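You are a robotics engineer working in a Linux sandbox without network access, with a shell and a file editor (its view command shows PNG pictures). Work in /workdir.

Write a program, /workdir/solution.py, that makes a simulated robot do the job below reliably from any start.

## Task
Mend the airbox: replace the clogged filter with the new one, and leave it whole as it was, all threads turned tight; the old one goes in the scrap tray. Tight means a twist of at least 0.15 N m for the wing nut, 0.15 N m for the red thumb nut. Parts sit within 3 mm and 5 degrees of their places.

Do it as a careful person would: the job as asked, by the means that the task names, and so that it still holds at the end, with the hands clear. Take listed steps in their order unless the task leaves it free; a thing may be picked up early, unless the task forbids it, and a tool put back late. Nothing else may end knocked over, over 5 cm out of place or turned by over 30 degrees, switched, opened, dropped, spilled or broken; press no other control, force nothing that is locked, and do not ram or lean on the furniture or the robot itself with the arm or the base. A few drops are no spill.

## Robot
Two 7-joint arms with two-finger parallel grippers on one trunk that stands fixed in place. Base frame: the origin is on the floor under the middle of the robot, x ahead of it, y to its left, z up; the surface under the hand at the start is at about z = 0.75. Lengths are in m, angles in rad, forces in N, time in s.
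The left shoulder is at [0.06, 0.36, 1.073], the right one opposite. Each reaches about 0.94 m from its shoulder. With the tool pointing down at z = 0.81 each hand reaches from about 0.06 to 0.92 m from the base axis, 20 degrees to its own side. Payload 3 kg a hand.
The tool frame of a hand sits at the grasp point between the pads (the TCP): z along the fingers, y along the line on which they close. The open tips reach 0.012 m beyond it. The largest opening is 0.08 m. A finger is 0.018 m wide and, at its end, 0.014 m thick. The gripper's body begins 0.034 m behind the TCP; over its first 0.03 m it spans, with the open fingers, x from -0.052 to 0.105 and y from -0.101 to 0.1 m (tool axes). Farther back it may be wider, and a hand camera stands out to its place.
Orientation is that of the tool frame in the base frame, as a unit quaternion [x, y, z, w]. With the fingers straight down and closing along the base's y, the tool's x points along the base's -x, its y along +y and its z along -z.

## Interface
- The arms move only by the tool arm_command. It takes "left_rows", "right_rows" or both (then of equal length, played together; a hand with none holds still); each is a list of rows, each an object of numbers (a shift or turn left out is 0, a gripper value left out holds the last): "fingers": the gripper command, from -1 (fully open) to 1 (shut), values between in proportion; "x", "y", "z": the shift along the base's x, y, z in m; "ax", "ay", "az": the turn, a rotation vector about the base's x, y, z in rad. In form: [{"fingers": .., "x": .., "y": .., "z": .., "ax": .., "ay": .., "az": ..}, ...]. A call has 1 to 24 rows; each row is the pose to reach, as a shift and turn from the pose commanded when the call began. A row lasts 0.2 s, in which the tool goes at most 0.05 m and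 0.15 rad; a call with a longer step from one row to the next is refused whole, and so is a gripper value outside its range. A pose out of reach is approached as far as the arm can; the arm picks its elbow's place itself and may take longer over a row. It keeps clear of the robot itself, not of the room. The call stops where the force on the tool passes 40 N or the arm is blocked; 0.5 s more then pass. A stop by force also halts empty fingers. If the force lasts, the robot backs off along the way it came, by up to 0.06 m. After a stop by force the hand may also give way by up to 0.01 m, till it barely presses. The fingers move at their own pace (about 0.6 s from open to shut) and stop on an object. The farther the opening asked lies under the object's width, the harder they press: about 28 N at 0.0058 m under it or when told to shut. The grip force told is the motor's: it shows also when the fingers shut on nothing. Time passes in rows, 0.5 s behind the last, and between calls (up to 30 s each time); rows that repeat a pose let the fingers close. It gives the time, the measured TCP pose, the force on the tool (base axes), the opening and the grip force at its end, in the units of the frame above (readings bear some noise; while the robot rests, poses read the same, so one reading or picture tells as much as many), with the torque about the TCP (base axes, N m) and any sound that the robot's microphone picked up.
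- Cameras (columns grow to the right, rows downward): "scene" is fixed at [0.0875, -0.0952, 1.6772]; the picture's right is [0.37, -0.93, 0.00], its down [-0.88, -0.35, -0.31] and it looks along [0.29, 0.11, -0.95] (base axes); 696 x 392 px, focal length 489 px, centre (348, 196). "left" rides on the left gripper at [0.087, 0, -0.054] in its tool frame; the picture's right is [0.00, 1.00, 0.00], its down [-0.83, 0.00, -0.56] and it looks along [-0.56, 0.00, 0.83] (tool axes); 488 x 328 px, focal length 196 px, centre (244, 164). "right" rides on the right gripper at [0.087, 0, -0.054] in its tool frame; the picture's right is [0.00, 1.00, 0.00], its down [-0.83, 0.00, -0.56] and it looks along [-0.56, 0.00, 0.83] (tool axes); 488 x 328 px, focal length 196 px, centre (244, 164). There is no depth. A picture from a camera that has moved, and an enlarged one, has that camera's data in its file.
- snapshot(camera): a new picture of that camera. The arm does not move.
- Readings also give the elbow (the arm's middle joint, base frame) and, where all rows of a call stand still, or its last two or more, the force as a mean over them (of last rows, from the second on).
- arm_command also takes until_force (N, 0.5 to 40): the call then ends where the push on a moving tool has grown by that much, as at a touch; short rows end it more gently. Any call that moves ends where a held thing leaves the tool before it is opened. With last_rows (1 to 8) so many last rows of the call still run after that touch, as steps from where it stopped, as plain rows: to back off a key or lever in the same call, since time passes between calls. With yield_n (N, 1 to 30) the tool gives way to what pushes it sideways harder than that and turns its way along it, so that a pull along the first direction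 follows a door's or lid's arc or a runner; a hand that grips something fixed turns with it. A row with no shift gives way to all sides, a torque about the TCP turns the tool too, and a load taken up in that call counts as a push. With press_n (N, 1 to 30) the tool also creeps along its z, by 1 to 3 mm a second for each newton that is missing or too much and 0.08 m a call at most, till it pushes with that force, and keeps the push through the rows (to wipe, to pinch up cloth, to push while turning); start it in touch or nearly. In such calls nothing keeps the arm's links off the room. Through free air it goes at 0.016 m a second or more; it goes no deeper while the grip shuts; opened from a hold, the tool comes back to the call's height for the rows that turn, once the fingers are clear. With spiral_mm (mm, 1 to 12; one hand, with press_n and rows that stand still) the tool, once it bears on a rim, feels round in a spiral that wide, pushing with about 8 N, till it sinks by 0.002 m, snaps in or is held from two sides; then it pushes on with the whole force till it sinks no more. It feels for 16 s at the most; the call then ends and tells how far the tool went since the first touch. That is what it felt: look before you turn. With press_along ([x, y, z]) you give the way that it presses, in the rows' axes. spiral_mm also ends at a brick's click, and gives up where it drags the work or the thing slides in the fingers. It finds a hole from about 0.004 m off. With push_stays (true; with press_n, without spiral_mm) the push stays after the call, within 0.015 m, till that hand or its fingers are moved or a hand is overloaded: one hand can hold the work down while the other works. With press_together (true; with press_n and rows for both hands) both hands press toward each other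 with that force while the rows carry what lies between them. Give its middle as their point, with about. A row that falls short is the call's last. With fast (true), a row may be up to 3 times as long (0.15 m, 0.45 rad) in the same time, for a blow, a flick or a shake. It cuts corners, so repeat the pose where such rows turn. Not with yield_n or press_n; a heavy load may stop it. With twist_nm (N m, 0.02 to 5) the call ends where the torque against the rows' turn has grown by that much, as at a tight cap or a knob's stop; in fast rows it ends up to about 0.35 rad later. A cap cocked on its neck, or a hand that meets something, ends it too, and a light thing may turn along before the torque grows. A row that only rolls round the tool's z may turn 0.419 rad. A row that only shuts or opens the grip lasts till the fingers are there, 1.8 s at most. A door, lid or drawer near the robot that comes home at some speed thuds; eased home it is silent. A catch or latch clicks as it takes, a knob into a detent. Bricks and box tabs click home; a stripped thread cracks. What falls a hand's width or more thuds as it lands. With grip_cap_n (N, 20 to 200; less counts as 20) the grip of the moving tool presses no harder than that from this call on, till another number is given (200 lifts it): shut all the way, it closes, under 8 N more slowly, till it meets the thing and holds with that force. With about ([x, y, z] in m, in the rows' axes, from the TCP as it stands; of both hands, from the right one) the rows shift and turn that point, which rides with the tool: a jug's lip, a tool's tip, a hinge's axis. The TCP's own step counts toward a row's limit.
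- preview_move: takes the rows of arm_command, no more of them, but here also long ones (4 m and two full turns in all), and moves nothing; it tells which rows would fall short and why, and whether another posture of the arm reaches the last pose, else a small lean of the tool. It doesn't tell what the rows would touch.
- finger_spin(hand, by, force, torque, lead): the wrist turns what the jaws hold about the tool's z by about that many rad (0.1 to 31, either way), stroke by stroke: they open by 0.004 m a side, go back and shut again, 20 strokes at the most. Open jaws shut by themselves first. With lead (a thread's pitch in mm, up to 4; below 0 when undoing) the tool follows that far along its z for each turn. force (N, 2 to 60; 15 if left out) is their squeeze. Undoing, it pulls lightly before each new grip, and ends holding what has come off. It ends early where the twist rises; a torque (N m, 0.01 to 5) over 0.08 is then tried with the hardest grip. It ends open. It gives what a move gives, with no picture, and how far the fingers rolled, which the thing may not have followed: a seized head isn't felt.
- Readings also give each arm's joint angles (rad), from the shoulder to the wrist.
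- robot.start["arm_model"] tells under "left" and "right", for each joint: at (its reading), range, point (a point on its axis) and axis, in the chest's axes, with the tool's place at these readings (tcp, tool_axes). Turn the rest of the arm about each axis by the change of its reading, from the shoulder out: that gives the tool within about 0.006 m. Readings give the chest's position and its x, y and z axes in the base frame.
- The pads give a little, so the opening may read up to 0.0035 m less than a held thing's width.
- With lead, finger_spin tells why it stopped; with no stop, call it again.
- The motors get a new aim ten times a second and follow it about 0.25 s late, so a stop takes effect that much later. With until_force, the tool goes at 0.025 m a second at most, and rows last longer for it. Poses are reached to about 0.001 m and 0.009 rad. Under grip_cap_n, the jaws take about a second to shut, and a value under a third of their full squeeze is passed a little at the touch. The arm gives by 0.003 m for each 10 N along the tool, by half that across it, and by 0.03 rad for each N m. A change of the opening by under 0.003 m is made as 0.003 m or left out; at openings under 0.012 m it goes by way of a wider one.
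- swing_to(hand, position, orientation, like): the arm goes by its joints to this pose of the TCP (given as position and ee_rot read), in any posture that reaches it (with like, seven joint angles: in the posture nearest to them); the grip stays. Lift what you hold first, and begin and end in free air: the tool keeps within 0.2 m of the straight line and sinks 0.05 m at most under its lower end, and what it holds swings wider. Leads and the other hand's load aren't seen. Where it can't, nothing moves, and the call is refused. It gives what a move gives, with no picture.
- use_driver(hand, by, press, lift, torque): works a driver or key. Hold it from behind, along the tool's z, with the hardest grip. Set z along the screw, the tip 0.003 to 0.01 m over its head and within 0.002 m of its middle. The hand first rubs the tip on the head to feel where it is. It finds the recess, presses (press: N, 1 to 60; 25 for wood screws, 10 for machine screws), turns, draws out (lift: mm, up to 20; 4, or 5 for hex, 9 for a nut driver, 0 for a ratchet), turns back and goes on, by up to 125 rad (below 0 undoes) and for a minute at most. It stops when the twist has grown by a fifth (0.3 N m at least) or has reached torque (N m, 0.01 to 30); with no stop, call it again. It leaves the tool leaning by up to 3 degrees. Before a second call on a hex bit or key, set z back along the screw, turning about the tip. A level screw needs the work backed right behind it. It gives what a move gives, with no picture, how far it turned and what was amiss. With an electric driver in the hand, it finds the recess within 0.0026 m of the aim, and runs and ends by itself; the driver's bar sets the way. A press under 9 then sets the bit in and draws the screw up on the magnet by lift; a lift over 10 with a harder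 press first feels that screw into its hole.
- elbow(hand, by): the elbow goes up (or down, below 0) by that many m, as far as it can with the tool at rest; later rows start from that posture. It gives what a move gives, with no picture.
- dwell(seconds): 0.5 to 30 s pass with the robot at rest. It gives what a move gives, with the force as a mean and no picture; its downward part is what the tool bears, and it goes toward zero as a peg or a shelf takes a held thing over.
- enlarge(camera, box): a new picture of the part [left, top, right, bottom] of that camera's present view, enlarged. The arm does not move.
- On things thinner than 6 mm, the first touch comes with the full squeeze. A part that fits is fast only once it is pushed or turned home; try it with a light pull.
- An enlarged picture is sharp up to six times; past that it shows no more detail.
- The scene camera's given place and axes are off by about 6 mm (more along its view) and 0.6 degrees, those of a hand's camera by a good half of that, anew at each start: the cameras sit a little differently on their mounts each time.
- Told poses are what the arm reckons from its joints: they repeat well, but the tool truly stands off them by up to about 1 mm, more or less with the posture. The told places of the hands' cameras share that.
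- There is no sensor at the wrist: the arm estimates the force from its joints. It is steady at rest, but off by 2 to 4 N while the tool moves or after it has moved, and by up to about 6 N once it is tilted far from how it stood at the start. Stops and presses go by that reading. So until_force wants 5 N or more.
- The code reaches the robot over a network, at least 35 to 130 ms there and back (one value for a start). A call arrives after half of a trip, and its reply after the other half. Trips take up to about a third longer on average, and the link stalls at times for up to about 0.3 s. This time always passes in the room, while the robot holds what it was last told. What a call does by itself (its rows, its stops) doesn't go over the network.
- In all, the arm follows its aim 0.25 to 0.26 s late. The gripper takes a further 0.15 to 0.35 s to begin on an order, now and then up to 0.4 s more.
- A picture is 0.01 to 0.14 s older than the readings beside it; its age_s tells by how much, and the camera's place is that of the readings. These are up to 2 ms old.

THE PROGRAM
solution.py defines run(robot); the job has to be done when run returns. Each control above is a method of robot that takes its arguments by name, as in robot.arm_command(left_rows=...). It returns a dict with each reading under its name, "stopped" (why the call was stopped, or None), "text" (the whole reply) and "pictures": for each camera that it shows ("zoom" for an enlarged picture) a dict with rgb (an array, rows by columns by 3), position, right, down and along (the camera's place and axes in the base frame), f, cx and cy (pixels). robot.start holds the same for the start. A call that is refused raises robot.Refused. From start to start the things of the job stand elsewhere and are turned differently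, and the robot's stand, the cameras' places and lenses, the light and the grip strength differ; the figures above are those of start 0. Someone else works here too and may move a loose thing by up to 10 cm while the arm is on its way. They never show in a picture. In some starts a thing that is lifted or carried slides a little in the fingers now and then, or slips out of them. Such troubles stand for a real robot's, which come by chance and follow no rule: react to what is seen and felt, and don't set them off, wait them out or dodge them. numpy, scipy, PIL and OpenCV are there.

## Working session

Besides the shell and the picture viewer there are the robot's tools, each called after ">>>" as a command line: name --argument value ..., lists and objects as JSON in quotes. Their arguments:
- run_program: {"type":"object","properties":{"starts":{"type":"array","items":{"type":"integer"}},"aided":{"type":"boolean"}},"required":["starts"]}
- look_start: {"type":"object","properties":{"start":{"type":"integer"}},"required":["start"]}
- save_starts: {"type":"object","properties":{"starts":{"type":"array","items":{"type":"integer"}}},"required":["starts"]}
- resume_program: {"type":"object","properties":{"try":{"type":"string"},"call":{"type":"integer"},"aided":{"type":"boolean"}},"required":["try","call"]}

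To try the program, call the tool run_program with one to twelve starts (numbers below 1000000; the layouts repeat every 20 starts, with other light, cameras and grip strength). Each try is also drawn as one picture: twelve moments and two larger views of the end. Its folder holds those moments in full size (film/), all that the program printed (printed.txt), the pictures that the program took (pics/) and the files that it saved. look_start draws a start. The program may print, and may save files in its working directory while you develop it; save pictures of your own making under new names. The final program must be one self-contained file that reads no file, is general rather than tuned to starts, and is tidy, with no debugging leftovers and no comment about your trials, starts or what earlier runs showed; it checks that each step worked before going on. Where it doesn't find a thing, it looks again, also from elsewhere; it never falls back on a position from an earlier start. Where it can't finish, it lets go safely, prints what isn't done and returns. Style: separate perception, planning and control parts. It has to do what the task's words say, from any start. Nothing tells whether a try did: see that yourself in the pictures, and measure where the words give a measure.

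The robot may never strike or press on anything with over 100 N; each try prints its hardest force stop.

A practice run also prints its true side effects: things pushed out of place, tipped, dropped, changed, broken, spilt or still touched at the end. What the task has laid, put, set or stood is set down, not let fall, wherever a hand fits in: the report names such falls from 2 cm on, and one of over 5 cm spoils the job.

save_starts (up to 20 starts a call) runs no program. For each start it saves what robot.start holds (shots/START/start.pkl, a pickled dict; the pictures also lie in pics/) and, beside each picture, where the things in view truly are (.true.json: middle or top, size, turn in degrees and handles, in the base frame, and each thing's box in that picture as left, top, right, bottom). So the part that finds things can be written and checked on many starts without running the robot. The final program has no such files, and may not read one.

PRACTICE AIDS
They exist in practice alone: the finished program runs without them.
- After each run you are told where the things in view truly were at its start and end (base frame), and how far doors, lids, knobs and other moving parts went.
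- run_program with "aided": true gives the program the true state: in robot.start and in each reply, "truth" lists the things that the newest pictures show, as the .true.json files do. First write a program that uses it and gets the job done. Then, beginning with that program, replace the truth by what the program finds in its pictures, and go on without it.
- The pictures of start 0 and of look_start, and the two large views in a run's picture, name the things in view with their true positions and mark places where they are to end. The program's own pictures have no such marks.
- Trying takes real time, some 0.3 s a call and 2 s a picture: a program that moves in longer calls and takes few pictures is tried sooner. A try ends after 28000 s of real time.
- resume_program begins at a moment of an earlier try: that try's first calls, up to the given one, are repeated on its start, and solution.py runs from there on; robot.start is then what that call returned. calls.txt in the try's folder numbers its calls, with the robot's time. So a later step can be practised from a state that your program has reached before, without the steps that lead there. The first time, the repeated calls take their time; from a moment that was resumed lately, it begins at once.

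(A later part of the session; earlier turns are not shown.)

```bash
cd /workdir; cat src/4_planning.py
```

```text
# ----------------------------------------------------------------------------
# Planning. A place of the hand is (x, y, z, yaw, pitch).
# ----------------------------------------------------------------------------

SHOULDER = np.array([0.06, -0.36])  # the right one
MIRROR = {"right": np.ones(5), "left": np.array([1, -1, 1, -1, 1])}  # takes that arm's places to the right arm's, and back
WRIST = 0.207  # behind the TCP
REACH = (0.275, 0.79)  # of the wrist from the shoulder, seen from above
EASY_REACH = (0.335, 0.75)
LAST_JOINT = (-3.45, 1.9)
LEANS = (-0.58, 0.88)  # the pitches at which the hand clears a flat top that its fingertips touch
CAMERA = np.array([0.087, 0, -0.054])  # in the tool frame
HOVER = 0.045
RESTS = {"right": (0.45, -0.3, 1.24, 0, 0), "left": (0.32, 0.58, 1.15, 0, 0)}  # where a hand waits
# The motorbike's crash bar, from the bench's front left corner; heights are over the bench.
CRASH_BAR = np.array([(0.45, -0.71, 0.195), (0.38, -0.745, 0.196), (0.335, -0.81, 0.22), (0.26, -0.86, 0.26),
                      (0.195, -0.91, 0.32), (0.167, -0.90, 0.41), (0.175, -0.886, 0.48), (0.217, -0.877, 0.53),
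                      (0.29, -0.87, 0.555), (0.49, -0.85, 0.55)])
WORK_AREA = (0.6, -1.0)  # how far back and to the right of that corner the hand may go


class Thing:
    """Something on the bench, and where it was last seen. The hand keeps clear of its bulk."""

    def __init__(self, name, model, bulk=None):
        self.name, self.model, self.bulk = name, model, bulk or model.solids
        self.pose = None

    def distance(self, points, pose=None):
        local = (pose or self.pose).local(points)
        return np.min([solid.distance(local) for solid in self.bulk], axis=0)

    @property
    def middle(self):
        return self.pose.apply(self.model.middle)


class Part(Thing):
    """A piece of the airbox, and its seat. With the TCP grip_z over its underside, the jaws go from ready to width."""

    def __init__(self, name, model, seat, grip_z, ready, width, flat_sided=False, bulk=None):
        super().__init__(name, model, bulk)
        self.seat, self.grip_z, self.ready, self.width, self.flat_sided = seat, grip_z, ready, width, flat_sided

    @property
    def spread(self):
        """Is it held from inside?"""
        return self.ready < self.width

    def usual_hold(self):
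        """Its pose in the tool frame when it is taken just right."""
        return Pose((0, 0, self.grip_z), DOWN)


class Slope:
    """The leaflet's leaning face, and all behind it."""

    @staticmethod
    def distance(q):
        ahead = -0.818 * (q[..., 0] + 0.094) + 0.575 * q[..., 2]
        return corner_distance(np.stack([ahead, np.abs(q[..., 1]) - 0.21, q[..., 2] - 0.265], -1))


class World:
    """All that is known about the bench: what stands where, what is in the box and what is in the hand."""

    def __init__(self):
        self.corner = None
        studs = [Cylinder(0.005, 0, top, (0, y))
                 for y, top in ((-STUD_Y, SIDE_STUD_TOP), (0, MIDDLE_STUD_TOP), (STUD_Y, SIDE_STUD_TOP))]
        spouts = [Box((0, -0.02 * side, 0.012), (0.098 * side, -0.066 * side, 0.058)) for side in (-1, 1)]
        self.housing = Part("housing", housing_model(), (0, 0, 0), 0.064, 0.024, 0.004,
                            bulk=[Box((-0.072, -0.105, 0), (0.072, 0.105, RIM)), *spouts, *studs])
        self.tray = Thing("scrap tray", tray_model())
        self.leaflet = Thing("leaflet", leaflet_model(), [Slope()])
        self.cover = Part("cover", cover_model(), (0, 0, RIM), 0.02, 0.074, 0.054)
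        self.thumb_nuts = [Part(f"{side} thumb nut", thumb_nut_model(), (0, y, 0.074), 0.016, 0.036, 0.023)
                           for side, y in (("right", -STUD_Y), ("left", STUD_Y))]
        self.wing_nut = Part("wing nut", wing_nut_model(), (0, 0, 0.077), 0.0155, 0.046, 0.0333, flat_sided=True)
        self.plate = Part("end plate", plate_model(), (0, 0, 0.062), 0.017, 0.044, 0.0253)
        self.old_filter = Part("clogged filter", filter_model(), (0, 0, 0.004), 0.059, 0.011, 0.021)
        self.new_filter = Part("new filter", filter_model("yellow"), (0, 0, 0.004), 0.059, 0.011, 0.021)
        self.nuts = [*self.thumb_nuts, self.wing_nut]
        self.parts = [*self.nuts, self.cover, self.plate, self.old_filter, self.new_filter]
        self.inside = []
        self.held = self.hold = None
        self.side = "right"

    @property
    def shoulder(self):
        """Of the arm that is at work."""
        return SHOULDER * MIRROR[self.side][:2]

    def from_waiting_hand(self, points):
        """The distance of the points from the other arm's hand and wrist."""
        x, y, z = np.moveaxis(points - RESTS["left" if self.side == "right" else "right"][:3], -1, 0)
        return corner_distance(np.stack([np.hypot(x, y) - 0.13, -0.025 - z], -1))

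    @property
    def box(self):
        """What tells the box's place: the cover while it is on, else the housing."""
        return self.cover if self.cover in self.inside else self.housing

    def obstacles(self, but=None):
        """(thing, pose) of all that stands somewhere."""
        return [(thing, thing.pose) for thing in [self.housing, self.tray, self.leaflet] + self.parts
                if thing.pose is not None and thing is not but]

    def crash_bar(self):
        return self.corner.apply(np.vstack([np.linspace(a, b, 3) for a, b in zip(CRASH_BAR, CRASH_BAR[1:])]))

    def seat(self, part):
        return self.housing.pose * Pose(part.seat)

    def stud_tip(self, part):
        """The tip of the stud that the part goes onto; for the cover, the point between two of them."""
        side = part is self.cover or part in self.thumb_nuts
        return np.r_[self.seat(part).p[:2], BENCH + (SIDE_STUD_TOP if side else MIDDLE_STUD_TOP)]

    def on_its_stud(self, part):
        slack = 0.022 if part.spread else 0.004
        tip = self.stud_tip(part)
        return part.pose.tilt < 0.2 and np.linalg.norm((part.pose.p - tip)[:2]) < slack and part.pose.p[2] < tip[2]

    def in_tray(self, part):
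        return np.abs(self.tray.pose.local(part.pose.p)).max() < 0.025

    def over_box(self, point):
        return bool((np.abs(self.housing.pose.local(point)[:2]) < (0.07, 0.105)).all())

    def first_hit(self, eye, target, but):
        """The first point from the eye to the target that lies on a thing, and that thing; else the target and None."""
        points = np.linspace(eye, target, 150)
        touches = [(thing.distance(points, pose) < 0.002, thing) for thing, pose in self.obstacles(but)]
        k, thing = min(((touch.argmax(), thing) for touch, thing in touches if touch.any()),
                       key=lambda hit: hit[0], default=(-1, None))
        return points[k], thing

    def top_near(self, point, radius, but):
        """The height of the tallest thing within the radius of the upright through the point."""
        return max([BENCH] + [pose.apply(thing.model.hull)[:, 2].max() for thing, pose in self.obstacles(but)
                              if thing is not self.leaflet
                              and np.linalg.norm((pose.p - point)[:2]) < radius + thing.model.radius])

    def has_room_for(self, part, point):
        """Could the part's middle be at the point: on the bench, and in nothing but what it nests with?"""
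        x, y, z = self.corner.local(point)
        nested = [self.housing] + self.inside * (part is self.cover)
        return -0.02 < x < WORK_AREA[0] and WORK_AREA[1] < y < 0.02 and z > -0.01 and all(
            thing.distance(point, pose) > 0 and np.linalg.norm(thing.middle - point) > 0.3 * thing.model.height
            for thing, pose in self.obstacles(part) if thing not in nested)

    def could_lie(self, part, pose):
        """Has the part room at the pose, with no wall or stud of the housing going through it?"""
        tops = self.housing.model.edges[0]
        uprights = (tops[:, None] - np.arange(0.006, 0.066, 0.003)[:, None] * UP).reshape(-1, 3)
        pierced = np.any(part.model.solids[0].contains(pose.local(self.housing.pose.apply(uprights)) * (1.15, 1.15, 1), 0.0))
        seated = np.linalg.norm((pose.p - self.stud_tip(part))[:2]) < 0.006 and pose.tilt < 0.2
        return (seated or part in self.nuts or not pierced) and self.has_room_for(part, pose.apply(part.model.middle))

    def put_inside(self, part, pose=None):
        part.pose = pose or self.seat(part)
        self.inside.append(part)

    def update(self, thing, pose):
        """Note where a thing stands. The housing and the parts in it go together."""
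        if thing is self.housing or thing is self.box:
            housing = Pose.level(*pose.p[:2], BENCH, self.housing.pose.yaw + wrap(pose.yaw - self.housing.pose.yaw, np.pi))
            for part in self.inside:
                part.pose = housing * self.housing.pose.inverse() * part.pose
            self.housing.pose = housing
        if thing is not self.housing:
            thing.pose = pose

    def found(self, part, pose):
        """Note how a part lies that was lost, taking it to have turned as little as may be.

        It counts as inside if it is on its stud.
        """
        if abs(wrap(pose.yaw - part.pose.yaw)) > np.pi / 2:
            pose = pose * Pose.level(0, 0, 0, np.pi)
        self.inside, part.pose = [other for other in self.inside if other is not part], pose
        if self.on_its_stud(part):
            self.put_inside(part, Pose.level(*pose.p, pose.yaw))

    def take(self, part, hold):
        """The part is in the fingers from now on, at the pose hold in the tool frame."""
        self.held, self.hold, part.pose = part, hold, None
        if part in self.inside:
            self.inside.remove(part)


def hand_axes(places):
    return Rotation.from_euler("ZY", places[..., 3:]).as_matrix() @ DOWN


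def raised(places, height):
    return np.asarray(places, float) + (0, 0, height, 0, 0)


def backed(places, distance):
    """The places moved back along the fingers."""
    return np.concatenate([places[..., :3] - distance * hand_axes(places)[..., 2], places[..., 3:]], -1)


def tip_depth(pitch):
    """How far the fingertips reach under the TCP."""
    return 0.012 * np.cos(pitch) + 0.009 * np.abs(np.sin(pitch))


def upright_pitch(hold):
    """The hand's pitch at which a part in that hold stands upright."""
    axis = DOWN @ hold.R[:, 2]
    return -np.arctan2(axis[0], axis[2])


def gripped(part, hold):
    """The hold once the fingers have centred the part and squared it to themselves."""
    upright = turn((0, np.arctan2(-hold.R[0, 2], -hold.R[2, 2]), 0)) @ DOWN
    roll = Pose(R=upright.T @ hold.R).yaw if part.model.symmetry else 0.0
    axes = upright @ turn((roll - wrap(roll, np.pi / 2) * part.flat_sided) * UP)
    return Pose(hold.apply(part.grip_z * UP) * (1, 0, 1) - axes @ (part.grip_z * UP), axes)


def fit_for_stud(part, hold):
    """Does a hand that stands about upright and square hold the part as it has to go into the box?"""
    twist = wrap((Pose(R=DOWN) * hold).yaw, np.pi) if part.model.symmetry else 0.0
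    return abs(upright_pitch(hold)) < 0.26 and abs(twist) < 0.35


def hand_balls(opening, load=None, hold=None):
    """Balls (tool frame: x, y, z, radius) that fill the hand, the wrist and the points of a load."""
    balls = [(x, side * (opening / 2 + out), z, radius) for side in (-1, 1) for x in (-0.003, 0.003)
             for out, z, radius in ((0.007, 0.005, 0.0075), (0.01, -0.008, 0.01), (0.016, -0.022, 0.012))]
    across = (-0.1, -0.066, -0.033, 0, 0.033, 0.066, 0.1)
    balls += [(x, y, z, 0.0) for y in across
              for x, z in ((-0.033, -0.034), (0, -0.034), (0.033, -0.034), (-0.053, -0.048), (-0.053, -0.085), (0.04, -0.085))]
    balls += [(x, y, z, 0.0) for y in (-0.022, 0.022)
              for x, z in ((0.062, -0.039), (0.09, -0.044), (0.105, -0.058), (0.105, -0.085))]
    balls += [(0, 0, z, radius) for z, radius in ((-0.14, 0.085), (-0.2, 0.07), (-0.26, 0.075), (-0.33, 0.075))]
    if load is not None:
        low, high = load.model.hull.min(0), load.model.hull.max(0)
        xs, ys = (np.linspace(a, b, int((b - a) / 0.025) + 2) for a, b in zip(low[:2], high[:2]))
        points = np.array([(x, y, 0) for x in xs for y in ys])
        points[:, :2] *= np.minimum(1, load.model.radius / (np.linalg.norm(points, axis=1) + 1e-9))[:, None]
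        balls += [(*p, 0.0) for p in (hold or load.usual_hold()).apply(points)]
    return np.array(balls)


def within_reach(world, places):
    """Can the arm stand at each place without stretching out, folding up, flipping its wrist or rolling to a limit?"""
    places = places * MIRROR[world.side]
    way, fingers = backed(places, WRIST)[:, :2] - SHOULDER, hand_axes(places)[:, :2, 2]
    radius = np.linalg.norm(way, axis=1)
    outward = (fingers * way).sum(1) / radius
    leftward = (fingers[:, 1] * way[:, 0] - fingers[:, 0] * way[:, 1]) / radius
    bend = 0.15 + 1.3 * (radius - REACH[0]) - outward
    roll = np.arctan2(way[:, 1], way[:, 0]) - places[:, 3]
    rolls = np.array([roll, roll - np.arctan2(leftward, bend)])
    return ((radius > REACH[0]) & (radius < REACH[1]) & (bend > 0)
            & (rolls.min(0) > LAST_JOINT[0]) & (rolls.max(0) < LAST_JOINT[1]))


def cramp(world, places):
    """How much nearer to the shoulder the wrist is at each place than the arm likes; a leaning hand needs more room."""
    radius = np.linalg.norm(backed(places, WRIST)[:, :2] - world.shoulder, axis=1)
    return np.maximum(0.33 + 0.15 * np.abs(places[:, 4]) - radius, 0)


def clearance(world, obstacles, balls, places):
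    """The least gap between the hand at each place and anything that it must not touch; -1 out of reach."""
    gaps = np.full(len(places), -1.0)
    reached = within_reach(world, places) if len(places) else []
    if not np.any(reached):
        return gaps
    points = places[reached, None, :3] + balls[:, :3] @ hand_axes(places[reached]).transpose(0, 2, 1)
    body = balls[:, 2] < -0.03
    x, y, z = np.moveaxis(world.corner.local(points), -1, 0)
    near = np.min([np.where(body, 3 * z, 1.0), WORK_AREA[0] - x, y - WORK_AREA[1], world.from_waiting_hand(points)], axis=0)
    for thing, pose in obstacles:
        close = np.linalg.norm(places[reached, :2] - pose.p[:2], axis=1) < thing.model.radius + 0.22
        near[close] = np.minimum(near[close], thing.distance(points[close], pose))
    near[:, body] = np.minimum(near[:, body], cKDTree(world.crash_bar()).query(points[:, body])[0] - 0.026)
    gaps[reached] = (near - balls[:, 3]).min(1)
    return gaps


def least_clearance(world, obstacles, balls, stages):
    """For each of several ways, the least clearance at its stages; stages[k] holds the k-th place of every way."""
    gaps = clearance(world, obstacles, balls, stages[0])
    for places in stages[1:]:
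        free = gaps > 0
        gaps[free] = np.minimum(gaps[free], clearance(world, obstacles, balls, places[free]))
    return gaps


def along(corners):
    """Close-set places on the lines through the corners."""
    return np.vstack([np.linspace(a, b, int(max(np.linalg.norm((b - a)[:3]) / 0.012, np.abs(b - a)[3:].max() / 0.12)) + 2)
                      for a, b in zip(corners, corners[1:])])


def route(world, obstacles, balls, start, goal, margin=0.015):
    """Places from start to goal, as low as is safe: up, across and down. None if there is no way."""
    start, goal = np.array(start, float), np.array(goal, float)
    across = np.array([start[1] - goal[1], goal[0] - start[0], 0, 0, 0])
    across /= np.linalg.norm(across) + 1e-9
    heights = np.arange(max(start[2], goal[2]), max(start[2], goal[2], BENCH + 0.27) + 0.001, 0.012)
    for end in (start, goal):
        gaps = clearance(world, obstacles, balls, np.array([np.r_[end[:2], z, end[3:]] for z in heights]).reshape(-1, 5))
        blocked = (gaps < 0) & (np.cumsum(gaps >= 0) > 0 if end is start else True)
        heights = heights[np.cumsum(blocked) == 0]
    leaning = abs(start[4]) + abs(goal[4]) > 0.15 or abs(start[3] - goal[3]) > 1
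    options = [(z + 0.7 * abs(bend) + 0.03 * abs(turned - 0.5), z, bend, turned) for z in heights
               for bend in (0, -0.04, 0.04, -0.08, 0.08, -0.14, 0.14) for turned in ((0.5, 0, 1) if leaning else (0.5,))]
    best = (-np.inf, None)
    for _, z, bend, turned in sorted(options):
        middle = np.r_[((start + goal) / 2 + bend * across)[:3], (start + turned * (goal - start))[3:]]
        corners = [np.r_[c[:2], z, c[3:]] for c in ([start, goal] if bend == 0 and turned == 0.5 else [start, middle, goal])]
        gap = clearance(world, obstacles, balls, along(corners)[1:]).min()
        if gap >= margin:
            return corners + [goal]
        best = max(best, (gap - 0.001 * abs(bend) - 0.001 * z, corners + [goal]), key=lambda b: b[0])
    return best[1] if best[0] > 0.001 else None


def free_air(world):
    """A high place before the box at which the upper arm leans well back."""
    way = world.housing.pose.p[:2] - world.shoulder
    return np.r_[world.shoulder + 0.39 * way / np.linalg.norm(way), BENCH + 0.24, 0, 0]


def grip_place(part, point, yaw, pitch):
    """The hand's place at the point, with the fingertips clear of what the part lies on."""
    return np.r_[point[:2], max(point[2], part.model.lowest(part.pose) + tip_depth(pitch) + 0.0015), yaw, pitch]


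def grip_yaws(part):
    """The yaws at which the fingers close square to the part's axis and suit its shape."""
    x, y, axis = part.pose.R.T
    if part.flat_sided:
        lines = [v for v in (y, x) if abs(v[2]) < 0.72]
    elif np.hypot(*axis[:2]) > 0.15:
        lines = [np.cross(UP, axis)]
    else:
        return part.pose.yaw + np.arange(-36, 37) * np.pi / 12
    return [np.arctan2(-v[0], v[1]) + k * np.pi for v in lines for k in range(-1, 3)]


PITCHES = {0.0, -0.2, 0.2, -0.4, 0.4, 0.6, 0.75, *LEANS, -0.8, 1.1, 1.3}


def square_grips(world, part):
    """Hand places square to the part, and their costs.

    Best is a grip that holds the part upright under an upright hand; next best one from which it can be stood up.
    """
    options = []
    for yaw in grip_yaws(part):
        axis = turn(-yaw * UP) @ part.pose.R[:, 2]
        tilt = np.arctan2(axis[0], axis[2])
        twist = abs(wrap(yaw - part.pose.yaw, 2 * np.pi if part is world.cover else np.pi)) * bool(part.model.symmetry)
        for pitch in PITCHES | {round(float(np.clip(tilt, -0.8, 1.3)), 2)}:
            lean = wrap(pitch - tilt)
            left_over = abs(lean - np.clip(lean, *LEANS))
            if abs(lean) < 0.3 if part.spread else left_over == 0 or part in world.nuts:
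                cost = 0.3 * abs(lean) + left_over + 0.1 * (twist > 0.1) + 0.02 * twist
                options.append((grip_place(part, part.pose.apply(part.grip_z * UP), yaw, pitch), cost))
    return options


def any_grips(world, part):
    """Hand places that take a nut anyhow, even by a pinch with the tips, to fetch it into the open; and their costs."""
    return [(grip_place(part, hand_pose(part.middle, yaw, pitch).apply((aside, 0, -short)), yaw, pitch),
             0.1 * abs(pitch) + 15 * (abs(aside) + short))
            for yaw, pitch, aside, short in product(np.arange(-15, 31) * np.pi / 18, PITCHES,
                                                    (0, -0.005, 0.005), (0, 0.004, 0.008))
            if part in world.nuts]


def plan_grips(world, part, failed=(), without=None):
    """The hand's places for taking the part, with their clearances, best first; as if the thing named were not there."""
    if part in world.inside:
        bearing = np.arctan2(*(part.pose.p[:2] - SHOULDER)[::-1])
        yaw = bearing + wrap(part.pose.yaw - bearing, np.pi) if part.flat_sided else world.housing.pose.yaw
        return [(grip_place(part, part.pose.apply(part.grip_z * UP), yaw, 0.0), 0.0)]
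    obstacles = [(thing, pose) for thing, pose in world.obstacles(but=part) if thing is not without]
    grips = []
    for rank, kind in enumerate((square_grips, any_grips)):
        if options := kind(world, part):
            places, costs = (np.array(column) for column in zip(*options))
            gaps = least_clearance(world, obstacles, hand_balls(part.ready),
                                   [raised(places, 0.004), backed(places, 0.025), backed(places, HOVER)])
            costs += (3 * rank + 0.002 * np.abs(places[:, 3]) - np.minimum(gaps, 0.03)
                      + 30 * np.maximum(0.006 - gaps, 0) + 2 * cramp(world, places))
            for place in failed:
                costs += 2.0 * (np.abs(places - place)[:, 3:].max(1) < 0.15)
            grips += [(cost, place, gap) for cost, place, gap in zip(costs, places, gaps) if gap > 0.001]
        if len(grips) > len(failed) + 1:
            break
    return [(place, gap) for _, place, gap in sorted(grips, key=lambda grip: grip[0])]


def in_the_way(world, part):
    """The loose part whose removal would give the hand most room at this one, or None."""
    room = {other: max((gap for _, gap in plan_grips(world, part, without=other)), default=0) for other in world.parts
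            if other is not part and other not in world.inside and not world.in_tray(other) and plan_grips(world, other)}
    return max((other for other in room if room[other] > 0), key=room.get, default=None)


def stands_free(world, part):
    """Does the part stand upright on the bench, where an upright hand gets at it?"""
    grips = plan_grips(world, part)
    return (part.pose.tilt < 0.05 and abs(part.pose.p[2] - BENCH) < 0.002
            and bool(grips) and grips[0][0][4] == 0 and grips[0][1] > 0.008)


def setting_place(part, hold, point, yaw):
    """The hand's place that sets the held part on the point, as upright as the hand can lean."""
    pitch = np.clip(upright_pitch(hold), *LEANS)
    pitch *= abs(pitch) > 0.025
    pose = hand_pose((0, 0, 0), yaw, pitch) * hold
    return np.r_[point[:2] - pose.p[:2], point[2] + max(-part.model.lowest(pose), tip_depth(pitch)), yaw, pitch]


def parking_places(world, part, hold):
    """Hand places that would set the part on the bench within easy reach, and the part's gaps to the bench's edges."""
    height, _, pitch = setting_place(part, hold, np.zeros(3), 0.0)[2:]
    twist = (hand_pose((0, 0, 0), 0, pitch) * hold).yaw
    places = np.array([(x, y, height, yaw) for x in np.arange(0.035, 0.38, 0.015) for y in np.arange(-0.9, -0.03, 0.015)
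                       for yaw in np.arange(-3, 6, 0.5 if part is world.cover else 1) * np.pi / 6 * MIRROR[world.side][3]])
    c, s = np.abs(np.cos(places[:, 3] + twist)), np.abs(np.sin(places[:, 3] + twist))
    half_x, half_y = np.abs(part.model.hull[:, :2]).max(0)
    edge_gap = np.minimum(places[:, 0] - np.minimum(c * half_x + s * half_y, part.model.radius),
                          -places[:, 1] - np.minimum(s * half_x + c * half_y, part.model.radius))
    places = np.c_[world.corner.apply(places[:, :3]), places[:, 3] + world.corner.yaw, np.full(len(places), pitch)]
    radius = np.linalg.norm(places[:, :2] - SHOULDER, axis=1)
    keep = (edge_gap > -0.005) & (radius > EASY_REACH[0]) & (radius < EASY_REACH[1]) & within_reach(world, places)
    return places[keep], edge_gap[keep], twist


def plan_parking(world, avoid=()):
    """A free spot on the bench for the held part that leaves room for larger parts still to come.

    It keeps out of the circles (point, radius) to avoid. Gives the point and the hand's yaw there, or None.
    """
    box, taken = world.housing.pose, []
    to_come = [p for p in (world.cover, world.plate) if p.model.radius > world.held.model.radius and p in world.inside]
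    for part in to_come * (world.new_filter not in world.inside) + [world.held]:
        hold = world.hold if part is world.held else part.usual_hold()
        places, edge_gap, twist = parking_places(world, part, hold)
        obstacles = world.obstacles() + taken
        spots = np.c_[places[:, :2], np.full(len(places), BENCH + 0.002)]
        room = np.min([thing.distance(spots, pose) for thing, pose in obstacles], axis=0)
        keep = room > np.abs(part.model.hull[:, :2]).max(0).min() + 0.006
        keep &= np.abs(world.tray.pose.local(spots)).max(1) > 0.06
        for point, radius in avoid:
            keep &= np.linalg.norm(places[:, :2] - point[:2], axis=1) > radius
        places, edge_gap = places[keep], edge_gap[keep]
        balls = hand_balls(part.ready, part, hold)
        gap = least_clearance(world, obstacles, balls, [raised(places, height) for height in (0.002, 0.055, 0.11)])
        way = places[:, :2] - SHOULDER
        bar_gap = cKDTree(world.crash_bar()[:, :2]).query(places[:, :2])[0]
        wanted_edge_gap = 0.02 if part is world.cover else 0.11 - part.model.radius
        cost = (0.4 * np.linalg.norm(places[:, :2] - box.p[:2], axis=1) + 400 * np.maximum(0.035 - gap, 0) ** 2
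                + 40 * np.maximum(wanted_edge_gap - edge_gap, 0) ** 2 + 10 * np.maximum(0.2 - bar_gap, 0) ** 2
                + 0.015 * np.abs(wrap(places[:, 3] + twist * (part is world.cover))) + 2 * cramp(world, places)
                + 0.2 * np.abs(places[:, 4] * np.cos(places[:, 3] - np.arctan2(way[:, 1], way[:, 0]))))
        for k in [k for k in np.argsort(cost) if gap[k] > 0.006][:120:6]:
            if route(world, obstacles, balls, free_air(world), raised(places[k], HOVER)):
                if part is world.held:
                    return np.r_[hand_pose(places[k, :3], *places[k, 3:]).apply(hold.p)[:2], BENCH], places[k, 3]
                taken.append((part, Pose.level(*places[k, :2], BENCH, places[k, 3])))
                break
    return None


def plan_pouring(world, tipping):
    """How to empty the housing by tipping it through that angle, held by a long wall, over a free patch of the bench.

    Gives the grip, the hand's places from there to the end of the tipping, and the point under the lower rim; or None.
    """
    housing, obstacles, lean, options = world.housing, world.obstacles(but=world.housing), 0.5, []
    shell = np.vstack([np.linspace(solid.hull[:4], solid.hull[4:], 4).reshape(-1, 3) for solid in housing.bulk[:3]])
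    x, y, yaws = np.array(list(product(np.arange(0.08, 0.36, 0.03), np.arange(-0.8, -0.08, 0.03), np.arange(1, 8) * np.pi / 6))).T
    points = world.corner.apply(np.c_[x, y, np.full(len(x), 0.002)])
    room = np.min([thing.distance(points, pose) for thing, pose in world.obstacles()]
                  + [x - 0.04, -y - 0.04, cKDTree(world.crash_bar()[:, :2]).query(points[:, :2])[0] - 0.12], axis=0)
    points, yaws, room = points[room > 0.02], yaws[room > 0.02], room[room > 0.02]
    for side, lift in product((-1, 1), (0.08, 0.11, 0.14)):
        grip = np.r_[housing.pose.apply((side * 0.068, 0, housing.grip_z)), housing.pose.yaw + np.pi / 2, lean]
        hand, hold = hand_balls(housing.ready), hand_pose(grip[:3], *grip[3:]).inverse() * housing.pose
        laden = np.vstack([hand, np.c_[hold.apply(shell), np.zeros(len(shell))]])
        tipped = np.c_[points, yaws, np.full(len(yaws), lean - tipping)]
        tipped[:, :3] -= hand_axes(tipped) @ hold.apply((0, -0.105, RIM))
        tipped[:, 2] = grip[2] + lift
        cost = (lift + 0.1 * np.linalg.norm(points - housing.pose.p, axis=1) + 0.01 * np.abs(yaws - grip[3])
                - np.minimum(room, 0.12) + 2 * cramp(world, tipped))
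        clear = least_clearance(world, obstacles, laden, [tipped + (0, 0, 0, 0, back) for back in (0, 1, tipping)]) > 0.01
        for k in [k for k in np.argsort(cost) if clear[k]][:30]:
            way = [raised(grip, lift), np.r_[tipped[k, :4], lean], tipped[k]]
            if min(clearance(world, obstacles, hand, grip[None])[0], clearance(world, obstacles, laden, along(way)).min()) > 0.005:
                options.append((cost[k], grip, way, points[k]))
                break
    return min(options, key=lambda option: option[0])[1:] if options else None


def plan_lookouts(world, thing, point, heights):
    """Clear hand places from which the camera looks down on the point, from well apart, best first."""
    stands = np.array(list(product(np.arange(-3, 7) * np.pi / 6, heights, (0.2, 0.5, 0.85))))
    yaw, height, slant = stands.T
    beyond = CAMERA[0] - slant * (height - CAMERA[2])
    places = np.c_[point + np.c_[beyond * np.cos(yaw), beyond * np.sin(yaw), height], yaw, 0 * yaw]
    gaps = clearance(world, world.obstacles(), hand_balls(0.05), places)
    eyes = places[:, :3] + hand_axes(places) @ CAMERA
    hidden = np.array([np.linalg.norm(world.first_hit(eye, point, thing)[0] - point) for eye in eyes])
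    cost = (height / 2 + 0.06 * np.abs(slant - 0.5) + 0.01 * np.abs(yaw) - 2 * np.minimum(gaps, 0.03)
            + 3 * hidden + 2 * cramp(world, places))
    chosen = []
    for k in np.argsort(cost):
        if gaps[k] > 0.012 and all(np.linalg.norm((eyes[k] - eyes[j])[:2]) > 0.7 * heights[0] for j in chosen):
            chosen.append(k)
    return list(places[chosen])


def plan_search(world, thing):
    """Hand places for seeking a lost thing, each with the point looked at: its last place, then all over the bench."""
    last = np.r_[thing.pose.p[:2], BENCH + 0.02]
    middles = world.corner.apply([(x, y, 0.02) for x in (0.08, 0.28) for y in (-0.08, -0.3, -0.52, -0.74)])
    for point, count in [(last, 3)] + [(middle, 1) for middle in sorted(middles, key=lambda m: np.linalg.norm(m - last))]:
        for place in plan_lookouts(world, thing, point, (0.2, 0.25))[:count]:
            yield place, point
```

```bash
cd /workdir; cat src/2_models.py; cat dev/spy.py; cat dev/drop.py; cat dev/res.py; cat dev/x6.py; cat dev/build.sh
```

```text
# ----------------------------------------------------------------------------
# Part models: solids, and the edges that they show in a picture
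# ----------------------------------------------------------------------------


def ring(radius, z, centre=(0, 0), count=48):
    """Points and tangents of a level circle."""
    a = (np.arange(count) + 0.5) * 2 * np.pi / count
    points = np.c_[centre[0] + radius * np.cos(a), centre[1] + radius * np.sin(a), np.full(count, z)]
    return points, np.c_[-np.sin(a), np.cos(a), np.zeros(count)]


def line(a, b, count=10):
    a, b = np.array(a, float), np.array(b, float)
    share = (np.arange(count) + 0.5) / count
    return a + share[:, None] * (b - a), np.tile((b - a) / np.linalg.norm(b - a), (count, 1))


def joined(edges):
    return np.vstack([e[0] for e in edges]), np.vstack([e[1] for e in edges])


def outline(half_x, half_y, corner, z, count=30):
    """Points and tangents of a level rectangle with round corners."""
    x, y = half_x - corner, half_y - corner
    edges = [line((s * half_x, -y, z), (s * half_x, y, z), count) for s in (-1, 1)]
    edges += [line((-x, s * half_y, z), (x, s * half_y, z), count) for s in (-1, 1)]
    points, tangents = ring(corner, z, count=16)
    points[:, :2] += np.sign(points[:, :2]) * (x, y)
    return joined(edges + [(points, tangents)])


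def corner_distance(beyond):
    """Distance from a solid, given how far a point lies beyond each of its faces."""
    return np.linalg.norm(np.maximum(beyond, 0), axis=-1) + np.minimum(beyond.max(-1), 0)


class Cylinder:
    def __init__(self, radius, low, high, centre=(0, 0), bore=0.0, flanks=0):
        self.radius, self.low, self.high, self.bore = radius, low, high, bore
        self.centre, self.flank_count = np.array(centre, float), flanks
        self.hull = np.vstack([ring(radius, z, centre, 16)[0] for z in (low, high)])

    def contains(self, q, grow):
        r = np.hypot(q[..., 0] - self.centre[0], q[..., 1] - self.centre[1])
        inside = (r < self.radius + grow) & (q[..., 2] > self.low - grow) & (q[..., 2] < self.high + grow)
        return inside & (r >= self.bore - grow) if self.bore else inside

    def distance(self, q):
        out = np.hypot(q[..., 0] - self.centre[0], q[..., 1] - self.centre[1]) - self.radius
        return corner_distance(np.stack([out, np.maximum(q[..., 2] - self.high, self.low - q[..., 2])], -1))

    def flanks(self, eye):
        """The two straight lines of the outline as seen from the eye."""
        d = eye[:2] - self.centre
        if not self.flank_count or np.hypot(*d) < 1.5 * self.radius:
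            return []
        spread = np.arccos(self.radius / np.hypot(*d))
        feet = [self.centre + self.radius * np.array([np.cos(a), np.sin(a)])
                for a in np.arctan2(d[1], d[0]) + np.array([-spread, spread])]
        return [line((*f, self.low), (*f, self.high), self.flank_count) for f in feet]


class Box:
    def __init__(self, low, high):
        self.low, self.high = np.minimum(low, high), np.maximum(low, high)
        self.hull = np.array(list(product(*zip(self.low, self.high))))

    def contains(self, q, grow):
        return ((q > self.low - grow) & (q < self.high + grow)).all(-1)

    def distance(self, q):
        return corner_distance(np.maximum(self.low - q, q - self.high))

    def flanks(self, eye):
        return []


class Model:
    """A thing in its own frame, with the origin in the middle of its underside.

    symmetry is the least turn that leaves it alike (None if it is round);
    tint names its colour, which shows at the paint points;
    rests are the ways in which it may lie after a fall: (tilt, roll about its own axis, headings to try);
    marks are further lines that tell it from other things, and make up its detailed model.
    """

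    def __init__(self, solids, edges, symmetry=None, tint=None, paint=None, rests=(), marks=()):
        self.solids, self.edges, self.rests = solids, joined(edges), rests
        self.detailed = Model(solids, [*edges, *marks], symmetry, tint, paint, rests) if marks else self
        self.symmetry, self.tint, self.paint = symmetry, tint, paint
        self.hull = np.vstack([solid.hull for solid in solids] or [self.edges[0]])
        self.height = self.hull[:, 2].max()
        self.radius = np.hypot(self.hull[:, 0], self.hull[:, 1]).max()
        self.middle = self.height / 2 * UP

    def lowest(self, pose):
        return pose.apply(self.hull)[:, 2].min()

    def lying_at(self, point, rests):
        """Poses with the middle at the point, for each of the rests."""
        attitudes = [turn(2 * np.pi * k / count * UP) @ turn((0, tilt, 0)) @ turn(roll * UP)
                     for tilt, roll, count in rests for k in range(count)]
        return [Pose(point - axes @ self.middle, axes) for axes in attitudes]

    def hides(self, pose, points, eye, grow):
        """Which of the points this thing, at that pose, hides from the eye."""
        points, eye = pose.local(points), pose.local(eye)
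        way = eye - points
        length = np.linalg.norm(way, axis=1, keepdims=True)
        steps = np.r_[np.arange(0.0008, 0.02, 0.0008), np.arange(0.02, 0.2, 0.0025)]
        q = points[:, None] + (way / length)[:, None] * np.minimum(steps, length)[..., None]
        hidden = np.zeros(len(points), bool)
        for solid in self.solids:
            hidden |= solid.contains(q, grow).any(1)
        return hidden

    def near_sight(self, pose, point, radius, eye):
        """Could this thing, at that pose, hide any of the ball round the point?"""
        way = eye - point
        share = np.clip((pose.p - point) @ way / (way @ way), 0, 1)
        return np.linalg.norm(point + share * way - pose.p) < radius + np.linalg.norm(self.hull, axis=1).max()

    def facing_edges(self, pose, eye):
        """The edge points and tangents (own frame) that the thing does not hide itself."""
        flanks = [f for solid in self.solids for f in solid.flanks(pose.local(eye))]
        points, tangents = joined([self.edges] + flanks)
        keep = ~self.hides(pose, pose.apply(points), eye, -0.0003)
        return points[keep], tangents[keep]

    def seen_edges(self, pose, view):
        """Those of the facing edges that the view shows."""
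        points, tangents = self.facing_edges(pose, view.pose.p)
        keep = view.shows(pose.apply(points))
        for other, where in view.blockers:
            if (other.detailed is not self.detailed and keep.any()
                    and other.near_sight(where, pose.p, self.radius + self.height, view.pose.p)):
                keep[keep] = ~other.hides(where, pose.apply(points[keep]), view.pose.p, 0.0004)
        return points[keep], tangents[keep]


def fingers_model(opening):
    """Both fingers in the tool frame, as blocks that step outward toward the hand."""
    blocks = [(0.0, 0.015, -0.007, 0.0125), (0.003, 0.021, -0.013, -0.002),
              (0.006, 0.027, -0.022, -0.008), (0.003, 0.029, -0.045, -0.02)]
    solids = [Box((-0.0095, side * (opening / 2 + inner), back), (0.0095, side * (opening / 2 + outer), front))
              for side in (-1, 1) for inner, outer, back, front in blocks]
    return Model(solids, [ring(0.001, 0)])


BENCH = 0.75
RIM = 0.07
STUD_Y = 0.08
SIDE_STUD_TOP = 0.086
MIDDLE_STUD_TOP = 0.09


def walls(half_x, half_y, thickness, height):
    return [Box((s * half_x, -half_y + 0.01, 0), (s * (half_x - thickness), half_y - 0.01, height)) for s in (-1, 1)] + \
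           [Box((-half_x + 0.01, s * half_y, 0), (half_x - 0.01, s * (half_y - thickness), height)) for s in (-1, 1)]


def cover_model():
    solids = [Box((-0.067, -0.102, 0), (0.067, 0.102, 0.004)), Cylinder(0.027, 0.004, 0.03, flanks=8),
              Cylinder(0.025, 0.004, 0.032)]
    knob = [ring(0.027, 0.004), ring(0.027, 0.03), ring(0.025, 0.032)]
    ribs = [line((s * x, -0.083, 0.0045), (s * x, 0.083, 0.0045), 20) for s in (-1, 1) for x in (0.036, 0.046, 0.056)]
    holes = [ring(0.0037, 0.004, (0, y), 12) for y in (-STUD_Y, STUD_Y)]
    rests = [(0, 0, 72)] + [(tilt, roll, 48) for tilt in (0.2, 0.45) for roll in (0, np.pi / 2)]
    return Model(solids, [outline(0.07, 0.1048, 0.013, 0.004), *knob], symmetry=np.pi, rests=rests,
                 marks=ribs + holes + 2 * knob)


def housing_model():
    solids = walls(0.07, 0.105, 0.004, RIM)
    edges = [outline(0.07, 0.105, 0.013, RIM, 16), outline(0.066, 0.101, 0.009, RIM, 16)]
    for centre in ((0, -STUD_Y), (0, STUD_Y)):
        solids += [Cylinder(0.003, 0.068, SIDE_STUD_TOP - 0.001, centre, flanks=12), Cylinder(0.0075, 0.004, 0.067, centre)]
        edges += [ring(0.002, SIDE_STUD_TOP, centre, 16), ring(0.0065, 0.068, centre, 20), ring(0.0075, 0.067, centre, 20)]
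    return Model(solids, edges, symmetry=np.pi)


def stud_model():
    """The free end of a stud, with the origin on its tip."""
    return Model([Cylinder(0.003, -0.011, -0.001, flanks=14)], [ring(0.002, 0, count=24)])


def thumb_nut_model():
    solids = [Cylinder(0.012, 0.006, 0.017, flanks=8), Cylinder(0.011, 0.006, 0.018), Cylinder(0.008, 0, 0.006, flanks=5)]
    edges = [ring(0.011, 0.018), ring(0.012, 0.017), ring(0.012, 0.006), ring(0.008, 0, count=32)]
    paint = np.vstack([ring(0.01, z, count=10)[0] for z in (0.008, 0.017)])
    rests = [(0, 0, 1), (np.pi / 2, 0, 24), (1.08, 0, 24), (np.pi, 0, 1)]
    return Model(solids, edges, tint="red", paint=paint, rests=rests)


def wing_nut_model():
    solids = [Cylinder(0.0065, 0.0003, 0.0075, bore=0.0032, flanks=5)]
    edges = [ring(0.0065, 0.0075, count=24), ring(0.0032, 0.007, count=16), ring(0.0065, 0.0003, count=24)]
    for side in (-1, 1):
        solids.append(Box((-0.00075, side * 0.0056, 0.0029), (0.00075, side * 0.0169, 0.016)))
        for x in (-0.00075, 0.00075):
            corners = [(x, side * y, z) for y, z in ((0.0056, 0.0029), (0.0169, 0.0029), (0.0169, 0.016), (0.0056, 0.016))]
            edges += [line(a, b, 8) for a, b in zip(corners, corners[1:] + corners[:1])]
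    paint = np.array([(0, side * y, z) for side in (-1, 1) for y in (0.008, 0.014) for z in (0.006, 0.012)])
    rests = [(0, 0, 24), (2.16, 0, 24)] + [(np.pi / 2, roll, 24) for roll in (-0.38, 0, 0.38)]
    return Model(solids, edges, symmetry=np.pi, tint="brass", paint=paint, rests=rests)


def plate_model():
    solids = [Cylinder(0.0402, 0, 0.0026), Cylinder(0.0131, 0.003, 0.0146, flanks=5), Cylinder(0.0126, 0.003, 0.015)]
    edges = [ring(0.0402, 0.0026, count=72), ring(0.0131, 0.0026, count=32), ring(0.0131, 0.0146, count=32),
             ring(0.0126, 0.015, count=32), ring(0.004, 0.015, count=16)]
    return Model(solids, edges, rests=[(0, 0, 1), (0.2, 0, 8), (0.4, 0, 12), (0.6, 0, 16)])


def filter_model(tint=None):
    edges = [ring(0.0411, 0.058), ring(0.025, 0.058), ring(0.0411, 0.0545), ring(0.0411, 0)]
    return Model([Cylinder(0.0411, 0, 0.058, bore=0.025, flanks=8)], edges, tint=tint,
                 paint=ring(0.033, 0.058, count=16)[0], rests=[(0, 0, 1), (0.25, 0, 8), (np.pi / 2, 0, 36)])


def tray_model():
    paint = np.array([(x, y, 0.02) for x in np.linspace(-0.05, 0.05, 4) for y in np.linspace(-0.05, 0.05, 4)])
    return Model(walls(0.0625, 0.0625, 0.003, 0.03), [outline(0.0625, 0.0625, 0.008, 0.03, 16)],
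                 symmetry=np.pi / 2, tint="blue", paint=paint)


def leaflet_model():
    foot, top, side = np.array([-0.094, 0, 0]), np.array([0.092, 0, 0.265]), np.array([0, 0.21, 0])
    edges = [line(foot - side, foot + side, 40)]
    edges += [line(foot + s * side, (foot + top) / 2 + s * side, 20) for s in (-1, 1)]
    return Model([], edges, symmetry=2 * np.pi)




# ---- dev only ----
import pickle, traceback, time
np.set_printoptions(precision=2, suppress=True, linewidth=200)
class Spy:
    def __init__(s, robot):
        s.r = robot; s.start = robot.start; s.Refused = robot.Refused; s.n = 0; s.truth = robot.start.get('truth') or []; s.f = open('log.txt', 'w'); s.t = 0; s.T = {}
    def log(s, *a): print(*a, file=s.f, flush=True)
    def __getattr__(s, name):
        def call(**kw):
            s.n += 1
            r = getattr(s.r, name)(**kw)
            for p in (r.get('pictures') or {}).values(): p['tag'] = s.n
            if 'truth' in r and name == 'snapshot':
                s.truth = r['truth']; stale(s)
                for t in s.truth:
                    if 'centre' in t and any(k in t['name'] for k in ('tray', 'leaflet', 'filter housing')):
                        o = s.T.get(t['name'])
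                        if o and np.abs(np.subtract(o['centre'], t['centre'])).max() > 0.008: s.log('   MOVED', s.n, t['name'], o['centre'], o['yaw'], t['centre'], t['yaw'])
                        s.T[t['name']] = t
            if 'right_position' in r:
                s.t = r['t']; o = {k: v for k, v in kw.items() if not k.endswith('rows')}
                g = lambda k: r[('left_' if 'left_rows' in kw or kw.get('hand') == 'left' else 'right_') + k]
                s.log(f"  c{s.n} t{r['t']:.0f} n{len(kw.get('right_rows', []))} {o or ''} p{g('position')} y{Pose(R=Rotation.from_quat(g('ee_rot')).as_matrix()).yaw:.2f} F{g('contact_force')} Mz{g('moment')[2]} w{g('grip_width')} g{g('grip_force')} q{g('joint angles')[1]:.1f},{g('joint angles')[2]:.1f}", short(r['stopped']), r.get('heard') or '')
            return r
        return call
STALE = set(); LOST = [None]
def stale(s):
    w = JOB.world
    for th in w.parts + [w.tray, w.housing]:
        if th.pose is None: continue
        t = truth_of(th, th.pose.p)
        if t and ('thumb' not in th.name or sum('thumb' in x['name'] for x in s.truth) == 2):
            d = np.linalg.norm(np.array(t['centre'][:2]) - th.pose.p[:2]); key = (th.name, round(t['centre'][0], 2), round(t['centre'][1], 2))
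            if d > 0.022 and not (th.pose.p[2] == BENCH and th is LOST[0]) and key not in STALE: STALE.add(key); s.log(f'STALE c{s.n}', th.name, th.pose.p[:2], '->', t['centre'], t['yaw'], t['tilt'])
STATES = {}
def checkpoint(k):
    w = JOB.world; pk = lambda p: p and (p.p.tolist(), p.R.tolist())
    STATES[k] = dict(n=SPY.n, t=SPY.t, things={t.name: pk(t.pose) for t in w.parts + [w.housing, w.tray, w.leaflet]}, corner=pk(w.corner), inside=[p.name for p in w.inside],
                     error=pk(JOB.camera.error), aim=pk(JOB.arm.aim), aim_yaw=float(JOB.arm.aim_yaw))
    pickle.dump(STATES, open('states.pkl', 'wb'))
def restore(st):
    w = JOB.world; T = {t.name: t for t in w.parts + [w.housing, w.tray, w.leaflet]}; un = lambda p: p and Pose(*p)
    for n, p in st['things'].items(): T[n].pose = un(p)
    w.corner, w.inside, JOB.camera.error, JOB.arm.aim, JOB.arm.aim_yaw = un(st['corner']), [T[n] for n in st['inside']], un(st['error']), un(st['aim']), st['aim_yaw']
def short(t):
    import re
    return 'STOP ' + re.sub(r'stopped in |\(right hand\)|the | on tool', '', t)[:60] if t else ''
SPY = None; REC = []
KEY = {'cover': 'cover', 'housing': 'filter housing', 'scrap tray': 'scrap tray'}
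def truth_of(thing, near):
    key = KEY.get(thing.name, 'thumb' if 'thumb' in thing.name else thing.name)
    c = [t for t in SPY.truth if key in t['name'] and 'centre' in t]
    return min(c, key=lambda t: np.linalg.norm(np.array(t['centre'])[:2] - near[:2]), default=None)
def note(what, *a, peek=False):
    out = []; thing = None
    if what == 'STEP': checkpoint(a[0])
    if what == "SLIPPED": LOST[0] = a[0]
    if what == "grip": LOST[0] = None
    for x in a:
        if isinstance(x, Thing): thing = x; out.append(x.name)
        elif isinstance(x, Pose) and thing is not None and x is a[1]:
            t = truth_of(thing, x.p); mid = x.apply((0.014 * (thing.name == "housing"), 0, (thing.model.height if thing.name != "housing" else .09) / 2))
            out.append(f"at{np.round(x.p, 4).tolist()} yaw{np.degrees(x.yaw):.1f}" + (f" err{(mid - t['centre']) * 1000} tyaw{t['yaw'] + 90} tilt{t['tilt']}" if t else ''))
        elif isinstance(x, Pose): out.append(f"p{x.p * 1000} r{np.degrees(turn_vector(x.R @ DOWN))}")
        elif isinstance(x, float): out.append(f"{x:.4f}")
        else: out.append(str(x))
    if peek and SPY.start.get('truth') is not None:
        SPY.snapshot(camera='right'); t = truth_of(thing, JOB.arm.pose.p); h = truth_of(JOB.world.housing, JOB.arm.pose.p)
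        out.append(f"T{t and (t['centre'], t['yaw'], t['tilt'])} H{h and (h['centre'][:2], h['yaw'])}")
    SPY.log(f"{what} c{SPY.n}", *out)
_vi = View.__init__
def _view_init(self, picture, *a, **k):
    _vi(self, picture, *a, **k)
    if 'tag' in picture:
        names = {id(t.model): t.name for t in JOB.world.parts + [JOB.world.housing, JOB.world.tray, JOB.world.leaflet]}
        pk = lambda L: [(names.get(id(m), 'fingers'), p.p, p.R) for m, p in L]
        REC.append(dict(tag=picture['tag'], err=(JOB.camera.error.p, JOB.camera.error.R), opening=JOB.arm.opening, riders=pk(self.riders), others=pk(self.blockers[len(self.riders):]), truth=SPY.truth))
View.__init__ = _view_init
_ji = Job.__init__
def _job_init(self, robot):
    global JOB
    JOB = self; _ji(self, robot); self.arm, self.camera = self.handler.arm, self.handler.eyes.camera
Job.__init__ = _job_init
_run = run
def run(robot):
    global SPY
    SPY = Spy(robot); t0 = time.process_time()
    try: _run(SPY)
    except Exception:
        SPY.log(traceback.format_exc()); print(traceback.format_exc()[-300:])
    pickle.dump(REC, open('views.pkl', 'wb')); print(f'cpu {time.process_time() - t0:.0f}')

# ---- dev only: open the fingers now and then while carrying
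DROP = dict(p=0.27, most=4, n=0, armed=False, rng=None)
_take = World.take
def _take2(self, part, hold):
    if DROP['rng'] is None: DROP['rng'] = np.random.default_rng(int(abs(self.housing.pose.p[0]) * 1e6))
    DROP['armed'] = DROP['n'] < DROP['most'] and DROP['rng'].random() < DROP['p'] * (0.4 if JOB.handler.in_doubt else 1); _take(self, part, hold)
World.take = _take2
_move = Arm.move
def _move2(self, goal, step=0.035, **o):
    w = JOB.world; goal = np.array(goal, float)
    if w.held and DROP['armed'] and step == 0.03 and np.linalg.norm((goal - self.place)[:2]) > 0.08:
        for _ in range(20):
            at = self.place + DROP['rng'].uniform(0.1, 1) * (goal - self.place); loc = np.abs(w.housing.pose.local(at[:3]))
            if not (w.held is w.wing_nut and loc[0] < .085 and loc[1] < .12): break
        else: return _move(self, goal, step, **o)
        DROP['armed'] = False; DROP['n'] += 1; _move(self, at, step); part = w.held
        SPY.log('INJECT', part.name, at.round(3).tolist())
        d = (goal - at)[:3]; d = d / (np.linalg.norm(d) + 1e-9) * min(0.012, np.linalg.norm(d)); f = finger_command(0.011 if part.spread else self.opening + 0.004)
        self.command([dict(x=d[0] * k / 2, y=d[1] * k / 2, fingers=f) for k in (1, 2, 3)], self.aim.moved(1.5 * d * (1, 1, 0)), self.aim_yaw)
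        self.grip(part.width + 0.009 if part.spread else 0.0); return False
    return _move(self, goal, step, **o)
Arm.move = _move2
# build a solution that goes on from STEP k of a run: python3 dev/res.py 035_start90 12 [extra]
import sys,pickle,os
st=pickle.load(open(f'runs/{sys.argv[1]}/states.pkl','rb'))[int(sys.argv[2])]
open('/tmp/res.py','w').write(open('dev/x5.py').read()%(pickle.dumps(st),int(sys.argv[2])))
os.system('sh dev/build.sh "/tmp/res.py '+' '.join(sys.argv[3:])+'"'); print('call',st['n'])

# ---- dev: put the wing nut into the housing, then empty the housing
def _steps(self):
    w, h, arm = self.world, self.handler, self.handler.arm
    def drop_in():
        h.pick(w.wing_nut)
        h.pilot.travel((*w.housing.pose.apply((-0.035, 0.07, 0.115)), w.housing.pose.yaw, 0))
        h.let_go(BENCH); w.wing_nut.pose = None
        h.eyes.check_box()
    return [None] * 5 + [("drop", drop_in), ("plate", partial(self.take_off, w.plate)), ("filter", partial(self.scrap, w.old_filter)), ("look", h.eyes.check_box), ("end", lambda: None)]
Job.steps = _steps
cd /workdir; cat src/[1-9]_*.py dev/spy.py $1 > solution.py; python3 -c "import solution"
```

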